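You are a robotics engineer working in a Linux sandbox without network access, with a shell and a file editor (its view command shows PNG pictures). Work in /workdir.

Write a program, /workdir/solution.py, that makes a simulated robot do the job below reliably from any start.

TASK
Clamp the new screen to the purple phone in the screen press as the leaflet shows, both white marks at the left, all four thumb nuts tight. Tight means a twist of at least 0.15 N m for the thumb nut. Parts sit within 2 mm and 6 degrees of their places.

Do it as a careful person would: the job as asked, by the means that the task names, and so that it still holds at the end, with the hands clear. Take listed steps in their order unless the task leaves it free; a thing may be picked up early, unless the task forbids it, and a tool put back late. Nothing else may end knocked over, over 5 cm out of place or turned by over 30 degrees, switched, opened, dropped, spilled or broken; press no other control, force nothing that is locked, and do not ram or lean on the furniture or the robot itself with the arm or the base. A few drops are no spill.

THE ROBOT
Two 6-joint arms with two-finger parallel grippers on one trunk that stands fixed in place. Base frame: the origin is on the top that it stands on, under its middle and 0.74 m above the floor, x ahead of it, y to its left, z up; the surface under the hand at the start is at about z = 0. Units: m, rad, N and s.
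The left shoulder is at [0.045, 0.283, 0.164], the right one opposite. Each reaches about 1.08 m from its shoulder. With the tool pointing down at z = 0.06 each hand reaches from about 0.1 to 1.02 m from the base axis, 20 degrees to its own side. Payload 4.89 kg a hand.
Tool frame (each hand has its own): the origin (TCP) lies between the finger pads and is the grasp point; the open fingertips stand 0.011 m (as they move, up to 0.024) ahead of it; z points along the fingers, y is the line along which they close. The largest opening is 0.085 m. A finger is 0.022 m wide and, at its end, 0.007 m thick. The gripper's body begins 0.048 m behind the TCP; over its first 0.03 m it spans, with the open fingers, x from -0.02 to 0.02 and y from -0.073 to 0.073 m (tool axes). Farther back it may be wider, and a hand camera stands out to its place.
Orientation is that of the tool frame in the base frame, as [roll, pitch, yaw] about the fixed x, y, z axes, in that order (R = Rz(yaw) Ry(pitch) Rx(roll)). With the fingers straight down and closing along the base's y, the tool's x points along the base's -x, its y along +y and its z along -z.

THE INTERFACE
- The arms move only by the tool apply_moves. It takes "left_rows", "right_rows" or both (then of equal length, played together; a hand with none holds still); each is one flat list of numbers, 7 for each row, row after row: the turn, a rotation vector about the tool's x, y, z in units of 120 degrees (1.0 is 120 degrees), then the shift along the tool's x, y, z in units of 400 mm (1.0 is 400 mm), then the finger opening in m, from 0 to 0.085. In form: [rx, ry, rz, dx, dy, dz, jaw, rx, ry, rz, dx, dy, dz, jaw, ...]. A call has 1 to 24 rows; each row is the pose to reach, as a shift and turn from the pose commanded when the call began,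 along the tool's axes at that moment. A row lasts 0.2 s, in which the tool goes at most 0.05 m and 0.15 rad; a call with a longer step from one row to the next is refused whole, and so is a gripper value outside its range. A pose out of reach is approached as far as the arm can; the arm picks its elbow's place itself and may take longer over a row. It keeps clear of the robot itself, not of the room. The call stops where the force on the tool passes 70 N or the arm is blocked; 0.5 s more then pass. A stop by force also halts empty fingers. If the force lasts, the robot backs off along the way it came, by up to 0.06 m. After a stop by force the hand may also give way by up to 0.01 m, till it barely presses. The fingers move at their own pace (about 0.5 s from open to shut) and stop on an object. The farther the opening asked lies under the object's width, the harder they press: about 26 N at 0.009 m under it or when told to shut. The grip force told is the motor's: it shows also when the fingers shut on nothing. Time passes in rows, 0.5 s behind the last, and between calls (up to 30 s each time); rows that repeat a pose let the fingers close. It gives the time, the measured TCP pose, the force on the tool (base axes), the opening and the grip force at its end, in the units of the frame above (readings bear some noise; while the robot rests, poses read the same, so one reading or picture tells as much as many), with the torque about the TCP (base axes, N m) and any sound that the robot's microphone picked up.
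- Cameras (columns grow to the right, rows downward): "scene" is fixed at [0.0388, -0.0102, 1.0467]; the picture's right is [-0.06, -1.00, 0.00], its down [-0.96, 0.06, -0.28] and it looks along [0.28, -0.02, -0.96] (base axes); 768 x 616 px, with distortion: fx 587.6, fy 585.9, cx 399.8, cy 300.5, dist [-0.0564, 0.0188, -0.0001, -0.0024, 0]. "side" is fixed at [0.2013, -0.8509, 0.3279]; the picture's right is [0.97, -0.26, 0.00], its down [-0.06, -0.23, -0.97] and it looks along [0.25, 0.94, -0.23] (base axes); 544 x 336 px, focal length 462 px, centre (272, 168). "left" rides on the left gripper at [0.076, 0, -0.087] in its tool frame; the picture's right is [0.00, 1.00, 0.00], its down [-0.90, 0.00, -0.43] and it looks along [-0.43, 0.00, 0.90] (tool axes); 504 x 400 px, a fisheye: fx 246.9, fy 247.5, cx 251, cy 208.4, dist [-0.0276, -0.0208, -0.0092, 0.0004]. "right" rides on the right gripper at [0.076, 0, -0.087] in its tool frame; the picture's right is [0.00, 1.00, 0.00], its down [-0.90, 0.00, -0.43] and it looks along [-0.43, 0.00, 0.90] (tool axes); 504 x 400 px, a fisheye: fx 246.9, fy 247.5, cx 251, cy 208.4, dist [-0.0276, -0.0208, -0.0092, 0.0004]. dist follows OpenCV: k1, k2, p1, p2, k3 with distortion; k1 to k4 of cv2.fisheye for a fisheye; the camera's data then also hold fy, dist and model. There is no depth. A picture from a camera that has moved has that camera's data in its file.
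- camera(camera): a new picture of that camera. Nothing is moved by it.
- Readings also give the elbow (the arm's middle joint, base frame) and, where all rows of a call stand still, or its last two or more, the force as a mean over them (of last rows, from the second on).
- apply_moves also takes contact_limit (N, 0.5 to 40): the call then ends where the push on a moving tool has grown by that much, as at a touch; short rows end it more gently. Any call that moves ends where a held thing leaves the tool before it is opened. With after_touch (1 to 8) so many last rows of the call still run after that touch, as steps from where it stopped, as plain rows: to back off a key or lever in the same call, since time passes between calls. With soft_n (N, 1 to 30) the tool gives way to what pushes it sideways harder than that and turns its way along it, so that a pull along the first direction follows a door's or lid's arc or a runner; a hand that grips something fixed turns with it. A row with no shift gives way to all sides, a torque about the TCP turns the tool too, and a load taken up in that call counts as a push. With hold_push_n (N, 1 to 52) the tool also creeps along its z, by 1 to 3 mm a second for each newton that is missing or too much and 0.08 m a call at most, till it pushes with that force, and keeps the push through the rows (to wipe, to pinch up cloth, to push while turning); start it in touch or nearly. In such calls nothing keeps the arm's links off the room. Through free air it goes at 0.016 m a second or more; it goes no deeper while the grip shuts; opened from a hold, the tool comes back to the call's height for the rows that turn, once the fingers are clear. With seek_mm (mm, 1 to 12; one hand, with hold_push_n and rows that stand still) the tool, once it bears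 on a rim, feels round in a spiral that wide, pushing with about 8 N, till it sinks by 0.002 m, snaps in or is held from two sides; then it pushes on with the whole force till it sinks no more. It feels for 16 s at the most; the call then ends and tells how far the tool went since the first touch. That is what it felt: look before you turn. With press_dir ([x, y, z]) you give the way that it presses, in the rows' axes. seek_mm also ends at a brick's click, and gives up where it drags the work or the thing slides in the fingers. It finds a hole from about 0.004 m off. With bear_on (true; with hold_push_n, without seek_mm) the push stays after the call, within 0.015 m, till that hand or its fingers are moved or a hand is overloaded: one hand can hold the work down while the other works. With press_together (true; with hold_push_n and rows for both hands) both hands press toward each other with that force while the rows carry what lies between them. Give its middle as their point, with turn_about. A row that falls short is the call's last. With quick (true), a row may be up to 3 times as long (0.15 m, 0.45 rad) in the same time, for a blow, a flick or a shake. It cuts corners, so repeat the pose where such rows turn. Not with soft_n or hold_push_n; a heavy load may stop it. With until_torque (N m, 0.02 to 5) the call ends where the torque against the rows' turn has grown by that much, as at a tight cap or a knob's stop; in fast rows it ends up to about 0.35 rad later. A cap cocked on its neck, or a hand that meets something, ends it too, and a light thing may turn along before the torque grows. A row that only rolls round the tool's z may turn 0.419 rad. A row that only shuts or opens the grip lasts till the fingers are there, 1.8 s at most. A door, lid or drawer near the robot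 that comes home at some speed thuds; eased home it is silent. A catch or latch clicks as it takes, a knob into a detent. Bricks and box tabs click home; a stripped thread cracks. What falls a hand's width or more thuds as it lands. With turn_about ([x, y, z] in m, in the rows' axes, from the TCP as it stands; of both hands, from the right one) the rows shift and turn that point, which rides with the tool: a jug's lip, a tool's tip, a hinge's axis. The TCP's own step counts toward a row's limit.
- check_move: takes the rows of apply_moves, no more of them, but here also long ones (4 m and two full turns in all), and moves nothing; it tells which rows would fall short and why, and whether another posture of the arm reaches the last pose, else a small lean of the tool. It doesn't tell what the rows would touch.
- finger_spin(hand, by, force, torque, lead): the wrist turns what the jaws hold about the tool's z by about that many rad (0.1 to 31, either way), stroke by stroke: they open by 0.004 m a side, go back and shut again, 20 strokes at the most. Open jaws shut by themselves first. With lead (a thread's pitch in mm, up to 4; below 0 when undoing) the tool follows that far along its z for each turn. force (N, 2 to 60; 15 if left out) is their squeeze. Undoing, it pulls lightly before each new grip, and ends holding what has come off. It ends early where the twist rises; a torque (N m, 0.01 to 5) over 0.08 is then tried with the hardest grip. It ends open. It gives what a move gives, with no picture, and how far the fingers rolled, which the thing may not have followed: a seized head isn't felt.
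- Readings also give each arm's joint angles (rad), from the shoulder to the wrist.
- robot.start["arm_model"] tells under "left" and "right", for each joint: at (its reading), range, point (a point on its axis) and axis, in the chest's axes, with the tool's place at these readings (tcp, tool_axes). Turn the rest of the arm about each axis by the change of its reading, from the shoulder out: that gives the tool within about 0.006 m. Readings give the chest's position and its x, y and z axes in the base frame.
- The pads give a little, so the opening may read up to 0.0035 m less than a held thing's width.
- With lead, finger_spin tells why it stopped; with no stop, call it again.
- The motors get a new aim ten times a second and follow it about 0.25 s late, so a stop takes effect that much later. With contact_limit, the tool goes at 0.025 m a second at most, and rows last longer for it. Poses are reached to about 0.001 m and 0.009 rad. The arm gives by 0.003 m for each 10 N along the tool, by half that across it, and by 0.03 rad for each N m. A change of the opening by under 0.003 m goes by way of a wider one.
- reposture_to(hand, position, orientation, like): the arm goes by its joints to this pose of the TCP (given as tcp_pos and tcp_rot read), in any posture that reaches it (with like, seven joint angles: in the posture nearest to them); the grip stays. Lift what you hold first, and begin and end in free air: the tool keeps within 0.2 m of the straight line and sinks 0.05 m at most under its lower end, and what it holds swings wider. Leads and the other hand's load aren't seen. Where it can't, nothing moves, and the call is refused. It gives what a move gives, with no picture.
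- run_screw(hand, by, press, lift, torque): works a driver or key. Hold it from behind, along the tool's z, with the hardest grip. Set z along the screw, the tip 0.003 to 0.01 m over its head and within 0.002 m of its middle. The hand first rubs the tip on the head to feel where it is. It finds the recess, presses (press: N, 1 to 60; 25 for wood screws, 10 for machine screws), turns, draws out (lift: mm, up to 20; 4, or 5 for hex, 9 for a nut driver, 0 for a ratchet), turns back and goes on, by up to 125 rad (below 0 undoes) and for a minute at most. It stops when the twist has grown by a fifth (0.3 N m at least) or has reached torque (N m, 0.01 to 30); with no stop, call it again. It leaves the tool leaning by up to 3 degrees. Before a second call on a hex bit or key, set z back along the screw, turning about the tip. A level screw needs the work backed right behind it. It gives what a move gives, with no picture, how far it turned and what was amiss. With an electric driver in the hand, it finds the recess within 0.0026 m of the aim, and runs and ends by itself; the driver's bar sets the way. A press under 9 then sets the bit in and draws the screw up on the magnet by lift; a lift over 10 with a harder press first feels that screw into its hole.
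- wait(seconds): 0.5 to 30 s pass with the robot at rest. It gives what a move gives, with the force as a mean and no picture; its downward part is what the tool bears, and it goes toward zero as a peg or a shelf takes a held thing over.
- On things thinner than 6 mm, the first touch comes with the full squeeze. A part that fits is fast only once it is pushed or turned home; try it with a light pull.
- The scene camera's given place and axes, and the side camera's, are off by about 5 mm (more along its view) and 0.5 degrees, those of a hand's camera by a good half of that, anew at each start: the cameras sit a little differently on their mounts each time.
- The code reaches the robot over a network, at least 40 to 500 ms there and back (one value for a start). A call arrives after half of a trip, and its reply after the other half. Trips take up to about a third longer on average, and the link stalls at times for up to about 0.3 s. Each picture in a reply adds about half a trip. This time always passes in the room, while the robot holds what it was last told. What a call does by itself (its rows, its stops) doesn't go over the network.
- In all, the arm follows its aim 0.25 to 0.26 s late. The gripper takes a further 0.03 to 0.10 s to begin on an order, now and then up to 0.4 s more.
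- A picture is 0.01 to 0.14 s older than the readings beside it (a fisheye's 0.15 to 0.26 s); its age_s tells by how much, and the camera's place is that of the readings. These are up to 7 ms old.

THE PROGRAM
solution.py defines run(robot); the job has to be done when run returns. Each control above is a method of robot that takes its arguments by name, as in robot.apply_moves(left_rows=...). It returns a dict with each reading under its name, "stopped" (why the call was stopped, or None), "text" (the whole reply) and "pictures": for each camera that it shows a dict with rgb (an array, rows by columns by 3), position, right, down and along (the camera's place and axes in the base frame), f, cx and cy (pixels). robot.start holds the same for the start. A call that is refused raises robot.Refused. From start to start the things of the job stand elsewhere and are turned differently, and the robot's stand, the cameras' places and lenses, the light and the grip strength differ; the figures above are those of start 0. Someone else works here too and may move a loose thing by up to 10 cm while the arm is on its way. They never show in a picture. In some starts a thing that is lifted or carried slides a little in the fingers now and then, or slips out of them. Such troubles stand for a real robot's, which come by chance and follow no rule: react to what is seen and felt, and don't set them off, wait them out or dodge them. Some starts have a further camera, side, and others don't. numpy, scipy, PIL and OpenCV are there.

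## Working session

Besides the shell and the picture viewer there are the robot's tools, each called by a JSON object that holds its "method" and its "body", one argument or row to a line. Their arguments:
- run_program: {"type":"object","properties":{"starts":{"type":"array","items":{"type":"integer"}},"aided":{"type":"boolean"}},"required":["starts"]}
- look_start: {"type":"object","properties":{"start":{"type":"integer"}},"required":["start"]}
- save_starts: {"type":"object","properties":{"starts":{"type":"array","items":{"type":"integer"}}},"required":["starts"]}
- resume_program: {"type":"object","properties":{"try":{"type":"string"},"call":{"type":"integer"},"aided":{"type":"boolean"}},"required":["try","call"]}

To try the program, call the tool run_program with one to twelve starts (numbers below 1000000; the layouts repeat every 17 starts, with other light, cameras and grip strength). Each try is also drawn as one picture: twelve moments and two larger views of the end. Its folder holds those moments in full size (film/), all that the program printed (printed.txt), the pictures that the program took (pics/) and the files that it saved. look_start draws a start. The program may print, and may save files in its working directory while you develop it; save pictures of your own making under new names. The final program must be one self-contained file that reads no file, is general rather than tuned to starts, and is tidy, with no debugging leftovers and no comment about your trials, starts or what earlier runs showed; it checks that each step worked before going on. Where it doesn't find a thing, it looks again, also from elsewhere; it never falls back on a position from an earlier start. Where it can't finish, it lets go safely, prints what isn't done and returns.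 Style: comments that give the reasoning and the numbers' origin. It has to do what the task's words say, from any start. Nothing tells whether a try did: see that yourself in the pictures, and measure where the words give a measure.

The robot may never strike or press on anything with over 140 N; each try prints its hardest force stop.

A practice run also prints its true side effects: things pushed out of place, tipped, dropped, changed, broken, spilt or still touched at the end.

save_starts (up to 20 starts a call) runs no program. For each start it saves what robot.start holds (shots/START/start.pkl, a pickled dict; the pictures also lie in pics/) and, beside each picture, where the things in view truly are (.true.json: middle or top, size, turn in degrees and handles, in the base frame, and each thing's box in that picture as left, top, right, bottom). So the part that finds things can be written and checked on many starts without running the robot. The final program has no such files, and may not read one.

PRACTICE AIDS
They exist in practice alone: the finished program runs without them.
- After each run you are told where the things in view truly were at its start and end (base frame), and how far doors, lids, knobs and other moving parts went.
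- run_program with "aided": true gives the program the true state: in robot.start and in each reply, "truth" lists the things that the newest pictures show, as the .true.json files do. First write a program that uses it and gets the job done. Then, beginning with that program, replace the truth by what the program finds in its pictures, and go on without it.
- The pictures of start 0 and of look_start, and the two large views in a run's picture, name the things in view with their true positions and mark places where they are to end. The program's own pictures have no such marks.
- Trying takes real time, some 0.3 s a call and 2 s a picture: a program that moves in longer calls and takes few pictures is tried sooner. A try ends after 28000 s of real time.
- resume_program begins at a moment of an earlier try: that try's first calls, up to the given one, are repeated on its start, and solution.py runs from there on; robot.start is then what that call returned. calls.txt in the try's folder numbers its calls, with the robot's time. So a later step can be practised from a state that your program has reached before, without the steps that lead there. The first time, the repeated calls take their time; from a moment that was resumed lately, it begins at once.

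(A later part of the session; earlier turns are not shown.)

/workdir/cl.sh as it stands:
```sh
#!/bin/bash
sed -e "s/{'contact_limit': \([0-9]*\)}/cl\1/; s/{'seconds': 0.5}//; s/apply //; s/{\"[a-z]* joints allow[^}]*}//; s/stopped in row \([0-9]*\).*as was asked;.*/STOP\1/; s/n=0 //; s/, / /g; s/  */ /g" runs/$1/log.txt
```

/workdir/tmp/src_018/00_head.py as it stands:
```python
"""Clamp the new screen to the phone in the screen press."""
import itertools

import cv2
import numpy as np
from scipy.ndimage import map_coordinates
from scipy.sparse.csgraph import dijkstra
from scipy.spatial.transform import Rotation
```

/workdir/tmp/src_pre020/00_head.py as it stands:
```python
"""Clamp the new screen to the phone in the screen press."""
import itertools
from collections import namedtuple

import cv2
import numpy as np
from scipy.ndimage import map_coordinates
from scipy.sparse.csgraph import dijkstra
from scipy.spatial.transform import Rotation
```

```bash
cd /workdir && ./cl.sh 024_start15 | grep -B6 -m3 "^T \|before 50.8" | cut -c1-250;  ./cl.sh 024_start2 | grep -B5 -m3 "^T the fing" | cut -c1-250
```

```text
#587 t=894.5 l n=2 p=[463.8 521.5 61.8] r=[3.141 0.799 -0.754] F=[0.8 0.5 -0.5] T=[0.0 -0.01 -0.02] gap=0.0701 0.1 
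#588 t=895.5 l n=1 p=[463.8 521.6 82.0] r=[-3.14 0.798 -0.754] F=[1.1 0.2 0.2] T=[-0.02 0.01 0.0] gap=0.0701 0.1 
#589 t=896.8 wait l p=[463.6 521.5 82.0] r=[3.141 0.799 -0.754] F=[0.6 0.2 -1.1] T=[-0.03 0.02 -0.02] gap=0.0701 0.1 
#590 camera left pic 51
#591 t=900.4 l n=11 p=[461.6 521.7 45.8] r=[-3.14 -0.201 -0.782] F=[0.1 -0.6 -1.1] T=[-0.02 -0.05 0.02] gap=0.0701 0.1 stopped in row 11 (left hand): the arm was blocked; the commanded pose is now the measured one 
#592 t=901.7 l n=4 cl6 p=[463.4 520.6 43.3] r=[-3.136 -0.22 -0.787] F=[-0.4 -0.2 0.3] T=[-0.01 0.0 0.0] gap=0.0701 0.0 stopped in row 3 (left hand): the arm was blocked (forearm on something outside); the commanded pose is now the measured one 
T the fingers met something on their way down
#593 t=903.0 wait l p=[463.4 520.3 43.2] r=[-3.136 -0.22 -0.787] F=[-0.6 -0.5 -0.1] T=[0.02 -0.03 -0.01] gap=0.0701 0.0 {'the left forearm leant on something up to 13 N': '' 'hardest press of base trunk or arm so far': '57 N' 'stops so far': 2}
#594 camera left pic 52
#595 t=905.4 l n=1 p=[463.9 505.4 43.1] r=[-3.14 -0.23 -0.794] F=[-0.6 -0.6 0.8] T=[0.0 -0.02 -0.02] gap=0.0701 0.0 stopped in row 1 (left hand): the arm was blocked (forearm on something outside); the commanded pose is now the measured one 
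#596 t=907.1 l n=5 cl6 p=[463.2 515.0 36.0] r=[-3.138 -0.274 -0.792] F=[-0.5 0.1 1.2] T=[0.03 0.03 0.01] gap=0.0701 0.0 stopped in row 5 (left hand): the arm was blocked (forearm on something outside); the commanded pose is now the measured one 
T the fingers met something on their way down
--
#609 t=925.9 l n=2 p=[462.3 499.7 70.1] r=[-3.136 -0.295 -0.806] F=[0.2 -0.8 -0.5] T=[-0.02 0.03 0.02] gap=0.0701 0.0 
#610 t=927.1 l n=2 p=[462.5 500.5 89.8] r=[-3.136 -0.295 -0.806] F=[-0.2 -0.2 -0.8] T=[0.01 -0.01 0.0] gap=0.0701 0.1 
#611 t=928.4 wait l p=[462.6 500.7 90.0] r=[-3.136 -0.295 -0.806] F=[0.1 0.5 -0.3] T=[0.01 0.03 0.0] gap=0.0701 0.1 {'hardest press of base trunk or arm so far': '103 N' 'stops so far': 10}
#612 camera left pic 54
#613 t=930.3 l n=6 p=[461.8 506.1 79.0] r=[-3.136 -0.354 -0.804] F=[0.1 -0.3 0.7] T=[-0.06 0.04 -0.04] gap=0.0701 0.2 stopped in row 3 (left hand): the arm was blocked; the commanded pose is now the measured one 
#614 t=931.5 l n=12 cl6 p=[462.0 505.4 77.3] r=[-3.134 -0.361 -0.81] F=[-0.6 -0.6 0.8] T=[0.0 0.0 0.03] gap=0.0701 0.0 stopped in row 3 (left hand): the arm was blocked (forearm on something outside); the commanded pose is now the measured one 
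T the fingers met something on their way down
#93 t=186.4 l n=1 p=[213.0 -88.5 43.1] r=[3.141 -0.552 -2.355] F=[0.1 -0.5 -0.2] T=[0.0 0.01 0.04] gap=0.0708 0.0 
#94 t=187.8 wait l p=[213.0 -88.5 43.0] r=[-3.141 -0.551 -2.356] F=[0.5 -0.4 0.3] T=[0.03 -0.01 0.05] gap=0.0708 0.1 
#95 camera left pic 9
#96 t=190.2 l n=3 p=[219.6 -85.8 43.1] r=[-3.141 -0.808 -2.356] F=[0.0 0.5 0.0] T=[-0.02 0.01 0.03] gap=0.0708 0.0 
#97 t=192.1 l n=4 cl6 p=[220.9 -82.3 31.9] r=[3.141 -0.794 -2.356] F=[0.6 0.2 0.0] T=[0.05 0.0 -0.01] gap=0.0708 0.0 STOP4
T the fingers met something on their way down
#98 t=193.5 wait l p=[220.9 -82.3 32.0] r=[3.141 -0.794 -2.356] F=[-0.7 0.3 0.0] T=[-0.01 -0.02 -0.01] gap=0.0708 0.1 
#99 camera left pic 10
#100 t=195.4 l n=1 p=[217.2 -85.9 39.5] r=[3.141 -0.806 -2.357] F=[-0.8 -0.8 0.2] T=[0.0 0.0 0.02] gap=0.0708 0.1 
#101 t=197.1 l n=3 cl6 p=[221.0 -84.1 33.0] r=[-3.138 -0.798 -2.358] F=[-0.1 -0.3 0.3] T=[0.02 -0.03 0.0] gap=0.0708 0.0 STOP3
T the fingers met something on their way down
```

```bash
cd /workdir && cat slides.py; for p in 018 02; do timeout 250 python3 slides.py $p 2>&1 | tail -30; done
```

```text
# true pose of the held part in the tool frame at each picture
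import sys,pickle,numpy as np,glob
from scipy.spatial.transform import Rotation as Rot
np.set_printoptions(precision=1,suppress=True)
for d in sorted(glob.glob(f'runs/{sys.argv[1]}*')):
    P=pickle.load(open(d+'/pics.pkl','rb')); ref=None; out=[]
    for i,(n,cam,o,c,t) in enumerate(P):
        if cam=='scene' or not t: continue
        if o[cam+'_finger_force']<10 or o[cam+'_finger_gap']<.01: ref=None; continue
        p=np.array(o[cam+'_tcp_pos']); R=Rot.from_euler('xyz',o[cam+'_tcp_rot']).as_matrix()
        th=min([x for x in t if x['name']!='screen press'],key=lambda x:np.linalg.norm(x['centre']-p-R[:,2]*.02)); l=R.T@(th['centre']-p)*1000
        if ref is None: ref=l; t0=th['tilt']
        elif np.abs(l-ref).max()>1.9 or abs(th['tilt']-t0)>2: out.append(f"{th['name'][-6:]}#{n} {l-ref} tilt {th['tilt']}")
    print(d[5:],'; '.join(out))
018_start1 
018_start14 
018_start2 
018_start3 ne pad#113 [ 0.2  0.6 -0.2] tilt 0
018_start4  plate#126 [ 0.  -0.4  4.4] tilt 0;  plate#129 [ 0.2 -0.3  3.8] tilt 1
018_start7  phone#35 [-0.1 -0.8 -0. ] tilt 5;  phone#38 [ 0.5 -0.7 -0.5] tilt 3;  phone#45 [-0.2 -0.5 -0.1] tilt 5;  phone#48 [-0.  -0.5 -0.6] tilt 3;  plate#198 [ 0.2  0.4 -0.3] tilt 1;  plate#201 [ 0.   0.8 -0.3] tilt 1
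020_start5 
020_start9 
021_start10 
021_start11 
021_start12 
021_start13 
021_start14  phone#37 [ 0.  -0.   4.7] tilt 1;  phone#40 [ 0.2 -0.4  5.2] tilt 0; mp bar#214 [0.2 0.  5.1] tilt 0
021_start15 
022_start11 
022_start12 
022_start15 
022_start2 
023_start0 
023_start11 
023_start12 
023_start15 
023_start2 
023_start3 
024_start15 
024_start2 
024_start61 
024_start62 mb nut#510 [-1.1  0.6 -4. ] tilt 0
024_start63 mp bar#148 [ 0.5 -0.5  3.2] tilt 0; mb nut#335 [ 0.6 -0.  -5.2] tilt 0; mb nut#541 [ 0.9 -0.1 -0.7] tilt 5; mb nut#548 [ 0.7  0.2 -0.5] tilt 4; mb nut#641 [ 0.1 -0.3 -0.7] tilt 4
024_start64 
024_start66 
024_start67 mp bar#190 [ 1.2 -0.7  3. ] tilt 0
```

```bash
cd /workdir && ./cl.sh 024_start62 | grep -n "" | awk '/== fit buffer/{n++} n==1||n==2' | cut -c1-260 | head -70; ./cl.sh 024_start67 | grep -B14 "PRINT" | cut -c1-260
```

```text
354:== fit buffer
355: picking (2.3s) buffer 0.70 right lean 0.00 roll -0.00 open 0.032 at [ 0. 0. 21.7] direct True
356:#220 t=414.1 r n=10 p=[234.3 301.7 116.4] r=[-3.14 0.002 -2.747] F=[-0.4 0.6 0.2] T=[0.01 -0.02 0.01] gap=0.0319 0.1 
357:#221 t=415.4 wait r p=[234.7 301.1 116.2] r=[3.14 0.002 -2.747] F=[0.3 -0.4 0.5] T=[0.03 -0.02 0.01] gap=0.0319 0.2 
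358:#222 camera right pic 44
359: notice (0.3s) buffer[237 301]1.00
360: measure buffer 0.01 d=[1.6 0.8 -0.0] [0.0 -0.0 -0.0] share 1.00 at [238.7 302.0 -0.0] -0.0 tilt 0.0 | true [0.3 0.0 0.0] yaw 20.0 tilt 0
361: picking (2.8s) buffer 0.68 right lean -0.00 roll 0.00 open 0.032 at [-0. -0. 21.7] direct True
362:#223 t=419.9 r n=1 p=[238.7 302.8 115.0] r=[3.14 0.002 -2.747] F=[1.4 -0.3 0.0] T=[-0.03 -0.01 0.0] gap=0.0319 0.1 
363:#224 t=423.6 r n=15 cl6 p=[239.5 302.7 40.3] r=[3.14 0.002 -2.747] F=[-0.3 0.1 -0.2] T=[-0.02 -0.02 0.0] gap=0.0319 0.1 
364:#225 t=425.2 r n=4 cl6 p=[239.5 301.5 27.9] r=[3.14 0.002 -2.747] F=[0.3 0.0 0.1] T=[-0.02 -0.01 0.01] gap=0.0319 0.0 
365:#226 t=426.2 r n=1 p=[238.6 301.5 26.6] r=[3.14 0.002 -2.747] F=[0.3 -0.4 -0.1] T=[0.0 0.01 0.01] gap=0.0319 0.0 
366:#227 t=427.5 r n=2 p=[238.7 301.9 26.1] r=[-3.136 0.0 -2.754] F=[-0.5 -0.4 -0.8] T=[-0.03 0.0 -0.02] gap=0.0179 33.5 
367:#228 t=428.7 wait r p=[238.7 301.9 26.1] r=[-3.138 0.0 -2.754] F=[-0.6 0.2 -0.5] T=[0.03 -0.04 -0.01] gap=0.0179 33.6 
368:#229 camera right pic 45
369: measure buffer 0.002 d=[1.4 -0.0 -0.1] [0.0 0.0 -0.0] share 1.00 at [240.0 302.3 -0.1] 22.2 tilt 0.2 | true [-1.0 -0.4 0.1] yaw 20.0 tilt 0
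370: measure buffer 0.008 d=[1.5 -0.0 -0.2] [0.0 0.0 -0.0] share 1.00 at [240.1 302.4 -0.2] 22.2 tilt 0.2 | true [-1.1 -0.4 0.2] yaw 20.0 tilt 0
371:#230 t=430.8 r n=4 p=[238.6 301.4 37.9] r=[-3.136 0.0 -2.754] F=[0.1 0.2 0.9] T=[0.01 0.0 0.0] gap=0.0179 33.8 
372:#231 t=432.3 r n=4 p=[238.6 302.1 115.3] r=[3.14 -0.005 -2.754] F=[1.2 -0.4 -0.2] T=[-0.01 -0.03 -0.01] gap=0.0179 33.8 
373:#232 t=435.6 r n=10 p=[314.9 -14.7 114.6] r=[-3.138 0.0 3.141] F=[-0.5 -0.1 0.4] T=[-0.02 -0.03 -0.01] gap=0.0179 34.4 
374:#233 t=437.0 r n=2 cl6 p=[313.1 -13.0 99.2] r=[3.136 0.0 -3.14] F=[0.5 -0.4 0.3] T=[0.0 -0.01 0.0] gap=0.0179 34.0 
375:#234 t=438.3 wait r p=[313.2 -13.1 99.4] r=[3.136 0.0 -3.14] F=[-0.2 -0.2 -0.3] T=[0.0 0.02 0.02] gap=0.0179 33.6 
376:#235 camera right pic 46
377: measure buffer 0.002 d=[0.1 0.0 -0.2] [-0.0 0.0 -0.0] share 0.96 at [314.7 -13.0 73.0] 0.1 tilt 0.3 | true [-0.7 -0.0 -0.0] yaw -2.0 tilt 1
378: measure buffer 0.008 d=[0.1 0.2 -0.2] [-0.0 0.0 -0.0] share 0.96 at [314.7 -12.7 73.0] 0.1 tilt 0.3 | true [-0.7 -0.2 0.0] yaw -2.0 tilt 1
379: measure filled press 0.0015 d=[-0.2 0.4 -0.0] [0.0 -0.0 4.0] share 0.89 at [360.2 -49.5 -0.0] -89.7 tilt 0.0 | true [-0.2 -0.5 0.0] yaw -90.0 tilt 0
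380:#236 t=439.8 r n=1 cl6 p=[314.4 -13.9 92.2] r=[-3.138 0.002 -3.131] F=[0.0 0.5 0.6] T=[-0.03 0.03 0.02] gap=0.0179 34.1 
381:#237 t=442.1 r n=23 {'soft_n': 1.5 'contact_limit': 6} p=[314.5 -13.7 88.0] r=[-3.138 0.002 -3.131] F=[-0.2 -0.8 1.2] T=[0.0 0.03 0.02] gap=0.0179 34.3 STOP8
382: lower (0.0s) 16.9 miss [0.6 -0.0 16.9]
383:#238 t=445.3 r n=3 {'hold_push_n': 10 'seek_mm': 4 'press_dir': [0.001999998666666933 0.0035926386760166567 0.999991546440607]} p=[313.3 -13.9 69.4] r=[-3.142 0.004 -3.131] F=[-1.2 0.2 1.7] T=[-0.01 -0.01 -0.02] gap=0.0179 34.1 stopped in row 3 (right hand
384: feel (0.0s) -1.7 miss [-0.6 -0.1 -1.7]
385:#239 t=446.6 r n=2 p=[313.3 -14.0 68.9] r=[-3.142 0.004 -3.131] F=[1.3 -0.5 0.4] T=[-0.02 -0.02 -0.01] gap=0.032 0.1 
386:#240 t=448.2 r n=4 p=[314.0 -13.0 80.6] r=[-3.142 0.004 -3.131] F=[-0.7 0.0 0.5] T=[-0.01 0.01 0.04] gap=0.032 0.0 
387:#241 t=449.4 r n=2 p=[312.4 -15.3 115.0] r=[-3.142 0.004 -3.131] F=[-0.1 0.5 0.9] T=[-0.03 0.01 0.02] gap=0.032 0.0 
388:#242 t=450.6 wait r p=[312.5 -15.0 115.1] r=[-3.142 0.004 -3.131] F=[0.2 -0.7 0.7] T=[0.01 -0.01 0.02] gap=0.032 0.1 
389:#243 camera right pic 47
390: measure filled press 0.0015 d=[0.0 0.2 -0.0] [-0.0 0.0 1.0] share 0.87 at [360.3 -49.5 -0.0] -89.6 tilt 0.0 | true [-0.3 -0.5 0.0] yaw -90.0 tilt 0
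391: measure buffer 0.002 d=[-0.9 0.2 -0.0] [-0.0 0.0 0.0] share 0.52 at [313.2 -13.6 45.0] 0.4 tilt 0.0 | true [0.8 -0.4 0.0] yaw -1.0 tilt 0
392: seated (0.0s) buffer [-0.2 -0.9 -0.0] share 0.52
393:== fit buffer
394: picking (1.1s) buffer 0.42 left lean 0.00 roll -0.00 open 0.032 at [ 0. 0. 21.7] direct True
395:#244 t=456.0 l n=15 p=[521.1 314.3 116.9] r=[3.138 -0.005 -2.354] F=[-0.2 0.3 0.8] T=[-0.01 -0.03 0.02] gap=0.0321 0.0 
396:#245 t=457.3 wait l p=[520.9 313.8 117.0] r=[3.136 -0.002 -2.356] F=[0.1 -0.7 0.0] T=[0.03 -0.02 0.01] gap=0.0321 0.0 
397:#246 camera left pic 48
398: notice (0.3s) buffer[518 314]1.00
399: measure buffer 0.01 d=[1.5 1.4 -0.0] [-0.0 -0.0 -0.0] share 0.94 at [519.4 315.4 -0.0] -0.0 tilt 0.0 | true [-0.4 -0.4 0.0] yaw -80.0 tilt 0
400: picking (0.7s) buffer 0.15 left lean -0.00 roll 0.00 open 0.032 at [-0. -0. 21.7] direct True
401:#247 t=459.8 l n=1 p=[519.8 315.6 114.2] r=[3.142 0.003 -2.356] F=[-0.1 0.4 -0.2] T=[0.0 0.03 -0.01] gap=0.0321 0.0 
402:#248 t=463.6 l n=15 cl6 p=[518.5 315.0 39.1] r=[-3.135 -0.002 -2.356] F=[-0.5 -0.6 -0.3] T=[-0.01 0.0 -0.03] gap=0.0321 0.0 
403:#249 t=464.5 l n=1 p=[519.5 314.9 41.1] r=[-3.141 0.003 -2.356] F=[0.0 0.3 0.0] T=[0.01 0.0 -0.01] gap=0.0321 0.1 
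404:#250 t=466.1 l n=4 cl6 p=[520.3 316.2 26.6] r=[3.137 -0.004 -2.356] F=[-0.4 -0.6 -0.1] T=[0.0 0.03 -0.02] gap=0.0321 0.2 
405:#251 t=467.0 l n=1 p=[519.4 314.7 26.8] r=[3.137 -0.004 -2.356] F=[0.5 0.3 -0.4] T=[0.02 0.01 0.01] gap=0.0321 0.0 
406:#252 t=468.4 l n=2 p=[519.4 314.7 26.8] r=[3.137 -0.004 -2.356] F=[0.0 0.4 0.2] T=[-0.01 0.01 -0.01] gap=0.0 27.2 
407:#253 t=469.7 l n=2 p=[519.4 314.7 26.8] r=[3.137 -0.004 -2.356] F=[-0.2 -0.3 -0.7] T=[-0.01 0.0 0.0] gap=0.0319 0.0 
408:PRINT Trouble: the fingers shut to 0.0000 m which is not the width of the buffer
409:== recover 
410:#254 t=471.2 l n=4 p=[519.0 314.9 38.3] r=[3.137 -0.004 -2.356] F=[0.1 -0.6 -0.9] T=[0.01 0.0 -0.02] gap=0.0319 0.0 
411:#255 t=472.8 l n=4 p=[519.4 313.8 116.2] r=[3.138 -0.002 -2.356] F=[0.2 0.4 -0.5] T=[0.01 0.01 -0.04] gap=0.0319 0.2 
== fit buffer
 picking (0.5s) buffer 0.13 left lean 0.00 roll -0.00 open 0.032 at [ 0. 0. 21.7] direct True
#278 t=537.9 l n=5 p=[446.1 129.3 114.6] r=[3.14 0.002 2.749] F=[-0.3 0.2 -0.3] T=[-0.02 -0.01 0.01] gap=0.0319 0.0 
#279 t=539.3 wait l p=[446.0 129.1 114.8] r=[-3.141 0.003 2.747] F=[0.6 -0.8 -0.7] T=[-0.02 -0.01 0.02] gap=0.0319 0.0 
#280 camera left pic 49
 notice (0.3s) buffer[447 130]1.00 nut[461 36]0.83
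 measure buffer 0.01 d=[2.1 -0.6 -0.0] [-0.0 -0.0 -0.0] share 0.98 at [448.8 129.7 -0.0] -0.0 tilt 0.0 | true [0.2 0.3 0.0] yaw 95.0 tilt 0
 picking (0.4s) buffer 0.02 left lean -0.00 roll -0.00 open 0.032 at [-0. -0. 21.7] direct True
#281 t=541.7 l n=1 p=[450.0 129.5 114.6] r=[-3.138 -0.003 2.747] F=[-0.1 -0.1 -0.2] T=[0.03 0.01 0.0] gap=0.0319 0.0 
#282 t=545.5 l n=15 cl6 p=[449.7 129.4 39.8] r=[3.141 0.002 2.747] F=[-0.2 0.1 -0.8] T=[0.0 0.0 -0.03] gap=0.0318 0.0 
#283 t=547.2 l n=4 cl6 p=[450.1 130.3 26.0] r=[3.136 -0.002 2.754] F=[0.0 0.8 -0.8] T=[0.02 0.02 -0.01] gap=0.0321 0.1 
#284 t=548.2 l n=1 p=[449.3 130.1 27.2] r=[3.136 0.0 2.754] F=[-0.6 -0.6 -0.4] T=[0.02 0.02 0.01] gap=0.0321 0.1 
#285 t=549.7 l n=2 p=[449.3 130.1 27.2] r=[3.136 0.0 2.754] F=[0.2 0.1 -0.1] T=[0.03 -0.02 0.0] gap=0.0001 23.9 
#286 t=551.1 l n=2 p=[449.3 130.1 27.1] r=[3.136 0.0 2.754] F=[-0.5 0.3 0.2] T=[-0.04 0.02 -0.01] gap=0.0318 0.0 
PRINT Trouble: the fingers shut to 0.0001 m which is not the width of the buffer
```

```bash
cd /workdir && cat rp.py; grep -n "^def \|^class \|^[A-Z_]* = " src/20_vision.py src/22_fallen.py; sed -n '/^def fit_edges/,/^def marked_way/p;/^def measure/,/^def /p' src/20_vision.py | head -120
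```

```text
# replay helpers: views of a run's pictures with its calibrated mounts
import pickle, sys, time, json, glob
exec(''.join(open(f).read() for f in sorted(glob.glob('/workdir/src/*.py'))))
np.set_printoptions(precision=2,suppress=True,linewidth=200)
NAMES={'screen press':'press','screenless phone':'phone','new screen':'screen','silicone pad':'pad','pressure plate':'plate','clamp bar':'bar','rubber buffer':'buffer','thumb nut':'nut'}
class R: pass
class Run:
    def __init__(s,name):
        d=glob.glob(f'/workdir/runs/{name}*')[0]; s.P=pickle.load(open(d+'/pics.pkl','rb')); s.M=pickle.load(open(d+'/mounts.pkl','rb'))
    def view(s,i):
        n,name,o,c,t=s.P[i]; r=R(); r.start=dict(o,pictures={}); s.arms=[Arm(r,h) for h in ('left','right')]
        for a in s.arms:
            if a.side in s.M: a.mount=Pose(*s.M[a.side])
        return Cameras(r,s.arms).view(name,c)
    def true(s,i,kind,near=None):
        c=[t for t in s.P[i][4] if NAMES.get(t['name'])==kind]
        if near is not None: c.sort(key=lambda t:np.hypot(*(t['centre'][:2]-np.array(near[:2]))))
        t=c[0]; return Pose.flat(*t['centre'][:2],0 if kind=='press' else t['centre'][2]-SIZE[kind][2]/2,np.radians(t['yaw']+90*(kind=='bar')))
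def draw(v,kind,pose,sc=4,half=None):
    im=v.rgb[:,:,::-1].copy(); im=255*(im/255)**0.7; im[v.hidden>0]=im[v.hidden>0]*0.8+[40,0,0]; im=cv2.resize(np.uint8(np.clip(im,0,255)),None,fx=sc,fy=sc,interpolation=cv2.INTER_CUBIC)
    local=v.pose.inverse()@pose; rows=edges_of(kind,local.inverse().p); sp,ac,off,sh=edge_offsets(v,local,rows,None,2)
    for s,o,h in zip(sp,off,sh):
        if h: cv2.circle(im,tuple(np.int32((s+0.5)*sc)),1,(0,255,0) if abs(o)<1 else (0,0,255),-1)
    if half:
        c=np.int32((sp.min(0)+sp.max(0))/2*sc); im=cv2.copyMakeBorder(im,half[1],half[1],half[0],half[0],0); im=im[c[1]:c[1]+2*half[1],c[0]:c[0]+2*half[0]]
    return im
def sheet(ims,cols):
    while len(ims)%cols: ims.append(ims[0]*0)
    cv2.imwrite('/workdir/tmp/a.png',np.vstack([np.hstack(ims[k:k+cols]) for k in range(0,len(ims),cols)]))
src/20_vision.py:6:def ramp(value, low, high):
src/20_vision.py:10:def corners(*values):
src/20_vision.py:15:BALL_SKIN = corners(*[(-1, 0, 1)] * 3)
src/20_vision.py:16:BALL_SKIN = 1.1 * BALL_SKIN / np.maximum(np.linalg.norm(BALL_SKIN, axis=1, keepdims=True), 1)
src/20_vision.py:19:def finger_solids(opening):
src/20_vision.py:32:class View:
src/20_vision.py:136:COLOUR = {'pad': 'orange', 'bar': 'red', 'buffer': 'yellow', 'nut': 'dull'}
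src/20_vision.py:139:def colour_maps(tone):
src/20_vision.py:156:def outside(x, y, kind):
src/20_vision.py:164:def pattern(kind, x, y):
src/20_vision.py:183:def match(view, kind, xs, ys, foot, hidden=None, least=0.5):
src/20_vision.py:226:def mark_contrast(view, pose, kind):
src/20_vision.py:239:def tell_slab(view, pose):
src/20_vision.py:260:def label_contrast(view, press):
src/20_vision.py:274:def find_leaflet(views, bench):
src/20_vision.py:312:def side(start, end, count):
src/20_vision.py:318:def rectangle(length, width, trim, spacing, x=0.0):
src/20_vision.py:325:def circle(radius, count, x=0.0, span=(0, 2 * np.pi)):
src/20_vision.py:331:def outline(kind, count):
src/20_vision.py:342:def edges_of(kind, eye):
src/20_vision.py:389:def edge_offsets(view, local, rows, hidden, reach):
src/20_vision.py:416:def fit_edges(kind, views, place, spread, hidden, reaches):
src/20_vision.py:446:LYING = (0.01, 0.01, 1e-5, 1e-5, 1e-5, 0.2)         # free to shift and turn on the plan only
src/20_vision.py:449:def measure(views, kind, guess, spread=LYING, hidden=None, reaches=(8, 5, 3, 2, 2)):
src/20_vision.py:456:def calibrate(arm, views, press):
src/22_fallen.py:6:def likeness(view, kind):
src/22_fallen.py:18:def silhouette_fit(kind, view, like, smooth, centres, axes, margin):
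src/22_fallen.py:51:def search(kind, views, centre, radius):
src/22_fallen.py:84:def guesses(kind, rough, ground):
src/22_fallen.py:107:def pin_down(kind, views, rough, ground):
src/22_fallen.py:122:def flipped(kind, pose):
src/22_fallen.py:127:def marked_way(kind, views, pose):
def fit_edges(kind, views, place, spread, hidden, reaches):
    """Robust least squares for numbers x with the prior 0 +- spread, where place(view, x) is
    the part's pose in that view's camera frame. Gives x, and the share of the edges in sight
    that agree within a pixel."""
    spread = np.asarray(spread, float)
    x = np.zeros(len(spread))
    for reach in reaches:
        slopes, misses, in_sight = [], [], 0
        for view in views:
            local = place(view, x)
            rows = edges_of(kind, local.inverse().p)
            spots, across, offsets, shown = edge_offsets(view, local, rows, hidden, reach)
            moves = [((view.pixels(place(view, x + d).out(rows[:, :3])) - spots) * across).sum(1) / 1e-5
                     for d in 1e-5 * np.eye(len(x))]
            found = np.isfinite(offsets)
            slopes.append(np.array(moves).T[found])
            misses.append(offsets[found])
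            in_sight += shown.sum()
        slopes, misses = np.vstack(slopes), np.concatenate(misses)
        if len(misses) < 8:
            return x, 0.0
        change = np.zeros(len(x))
        for scale in np.geomspace(reach, max(0.5, reach / 5), 6):
            weights = 1 / (1 + ((misses - slopes @ change) / scale) ** 2) ** 2
            normal = (slopes.T * weights) @ slopes + np.diag(spread ** -2)
            change = np.linalg.solve(normal, (slopes.T * weights) @ misses - x / spread ** 2)
        x = x + change
    return x, (np.abs(misses - slopes @ change) < 1).sum() / in_sight


LYING = (0.01, 0.01, 1e-5, 1e-5, 1e-5, 0.2)         # free to shift and turn on the plan only


def measure(views, kind, guess, spread=LYING, hidden=None, reaches=(8, 5, 3, 2, 2)):
def measure(views, kind, guess, spread=LYING, hidden=None, reaches=(8, 5, 3, 2, 2)):
    """A part's pose near a guess, and the share of its edges that agree."""
    """A part's pose near a guess, and the share of its edges that agree."""
    starts = {view: view.pose.inverse() @ guess for view in views}
    starts = {view: view.pose.inverse() @ guess for view in views}
    x, share = fit_edges(kind, views, lambda view, x: starts[view].nudged(x), spread, hidden, reaches)
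    x, share = fit_edges(kind, views, lambda view, x: starts[view].nudged(x), spread, hidden, reaches)
    return guess.nudged(x), share
    return guess.nudged(x), share




def calibrate(arm, views, press):
def calibrate(arm, views, press):
    """Correct the mount of an arm's camera, which is off by some 3 mm and 0.3 degrees, so that
    views from different sides agree on the press. Gives the press's pose and the edges' share."""
    def place(view, x):
        return (view.tool @ arm.mount.nudged(x[6:])).inverse() @ press.nudged(x[:6])

    x, share = fit_edges('press', views, place, LYING + (0.004,) * 3 + (0.008,) * 3, None, (14, 10, 6, 4, 3, 2, 2))
    if share > 0.5:
        arm.mount = arm.mount.nudged(x[6:])
    return press.nudged(x[:6]), share
```

```bash
cd /workdir; ls; wc -l src/*.py; cat build.sh; cat src/00_head.py src/05_parts.py
```

```text
build.sh
cl.sh
dev.py
devlog.py
devrun.py
drops.py
e1.py
e2.py
e3.py
e4.py
e5.py
e6.py
e7.py
e8.py
exp1.py
exp2.py
exp_base.py
fit0.py
mk.py
mont.py
nuts.py
orc.py
pics
pm.py
pm2.py
rp.py
runs
shots
slides.py
sm.sh
solution.py
src
start0
stats.py
t1.py
t10.py
t2.py
t3.py
t4.py
t5.py
t6.py
t7.py
t8.py
t9.py
tmp
tp.py
ts.py
tsv.py
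tv.py
    10 src/00_head.py
    40 src/05_parts.py
   202 src/10_arm.py
   465 src/20_vision.py
   134 src/22_fallen.py
   133 src/25_bench.py
   275 src/30_motion.py
   278 src/35_grips.py
   316 src/37_sight.py
   435 src/40_job.py
    10 src/50_run.py
  2298 total
#!/bin/bash
# build.sh final | dev | fast [extra.py]
cd /workdir
if [ "$1" = final ]; then cat src/*.py > solution.py
else (cat src/*.py devlog.py; [ "$1" = fast ] && echo "FAST = True" || echo "FAST = False"; cat devrun.py $2) > solution.py; fi
python3 -m pyflakes solution.py 2>/dev/null | head; python3 -c "import ast;ast.parse(open('solution.py').read())"; wc -l solution.py
"""Clamp the new screen to the phone in the screen press."""
import itertools
from collections import namedtuple
from contextlib import suppress

import cv2
import numpy as np
from scipy.ndimage import map_coordinates
from scipy.sparse.csgraph import dijkstra
from scipy.spatial.transform import Rotation


# --------------------------------------------------------------------------------------
# The kit. Sizes are in metres, measured in close pictures and by touch. A part's frame has
# its origin in the middle of its underside and x along its length.
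# --------------------------------------------------------------------------------------
SIZE = {'press': (0.176, 0.124, 0.014), 'mat': (0.180, 0.160, 0.003),
        'phone': (0.132, 0.060, 0.008), 'screen': (0.128, 0.056, 0.002),
        'pad': (0.131, 0.059, 0.004), 'plate': (0.131, 0.059, 0.008),
        'bar': (0.112, 0.018, 0.010), 'buffer': (0.018, 0.018, 0.010),
        'nut': (0.025, 0.025, 0.014)}
NUT_HUB, HUB_RADIUS = 0.0045, 0.008                 # a nut's wheel stands this high on its hub
RADIUS = {'buffer': 0.0087, 'nut': 0.0124}          # as their edges show
SLABS = ('phone', 'screen', 'pad', 'plate')         # the leaflet's steps 2 to 5
MARKED = ('phone', 'screen')
RINGS = ('buffer', 'nut')
COUNT = {'press': 1, 'phone': 1, 'screen': 1, 'pad': 1, 'plate': 1, 'bar': 2, 'buffer': 4, 'nut': 4}
MAT_OFFSET = 0.235                                  # of each mat from the middle between them
RISER, RISER_OFFSET = (0.044, 0.110, 0.012), 0.047  # two blocks on each mat carry the slabs

# In the press's frame its label runs along the edge at -y, so the white marks belong at -x.
STUDS = [(x, y) for x in (-0.036, 0.036) for y in (-0.046, 0.046)]
STUD_TOP = 0.064
NEST_INNER, NEST_OUTER, NEST_ARM_END, NEST_TOP = (0.0665, 0.0305), (0.0765, 0.0384), 0.050, 0.032
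# Height of each part's underside in the finished stack.
SEAT = {'phone': 0.014, 'screen': 0.021, 'pad': 0.023, 'plate': 0.027, 'bar': 0.035,
        'buffer': 0.045, 'nut': 0.055}

# The leaflet's sheet, from the middle of its lower edge: half width, lean back and height.
LEAFLET_HALF, LEAFLET_DEPTH, LEAFLET_TOP = 0.212, 0.150, 0.270

# What isn't part of the job keeps its place by the mats: ranges of x and y from the middle
# between the mats, and heights.
FURNITURE = {'left wall': ((-1.5, 1.0), (0.60, 1.2), 2.0), 'back wall': ((0.415, 1.0), (-2.0, 2.0), 2.0),
             'cup': ((0.285, 0.390), (-0.425, -0.320), 0.125), 'bottle': ((0.275, 0.355), (0.46, 0.54), 0.21),
             'other kit, small parts': ((-0.10, 0.14), (-0.58, -0.43), 0.03),
             'other kit, posts': ((-0.045, 0.05), (-0.465, -0.44), 0.085),
             'other kit, tall parts': ((-0.11, 0.165), (-1.2, -0.505), 0.21),
             'other kit, leaflet': ((0.18, 0.42), (-1.2, -0.66), 0.29)}
WORKTOP = (-0.37, 0.40), (-0.43, 0.58)              # where loose parts may lie, likewise
```

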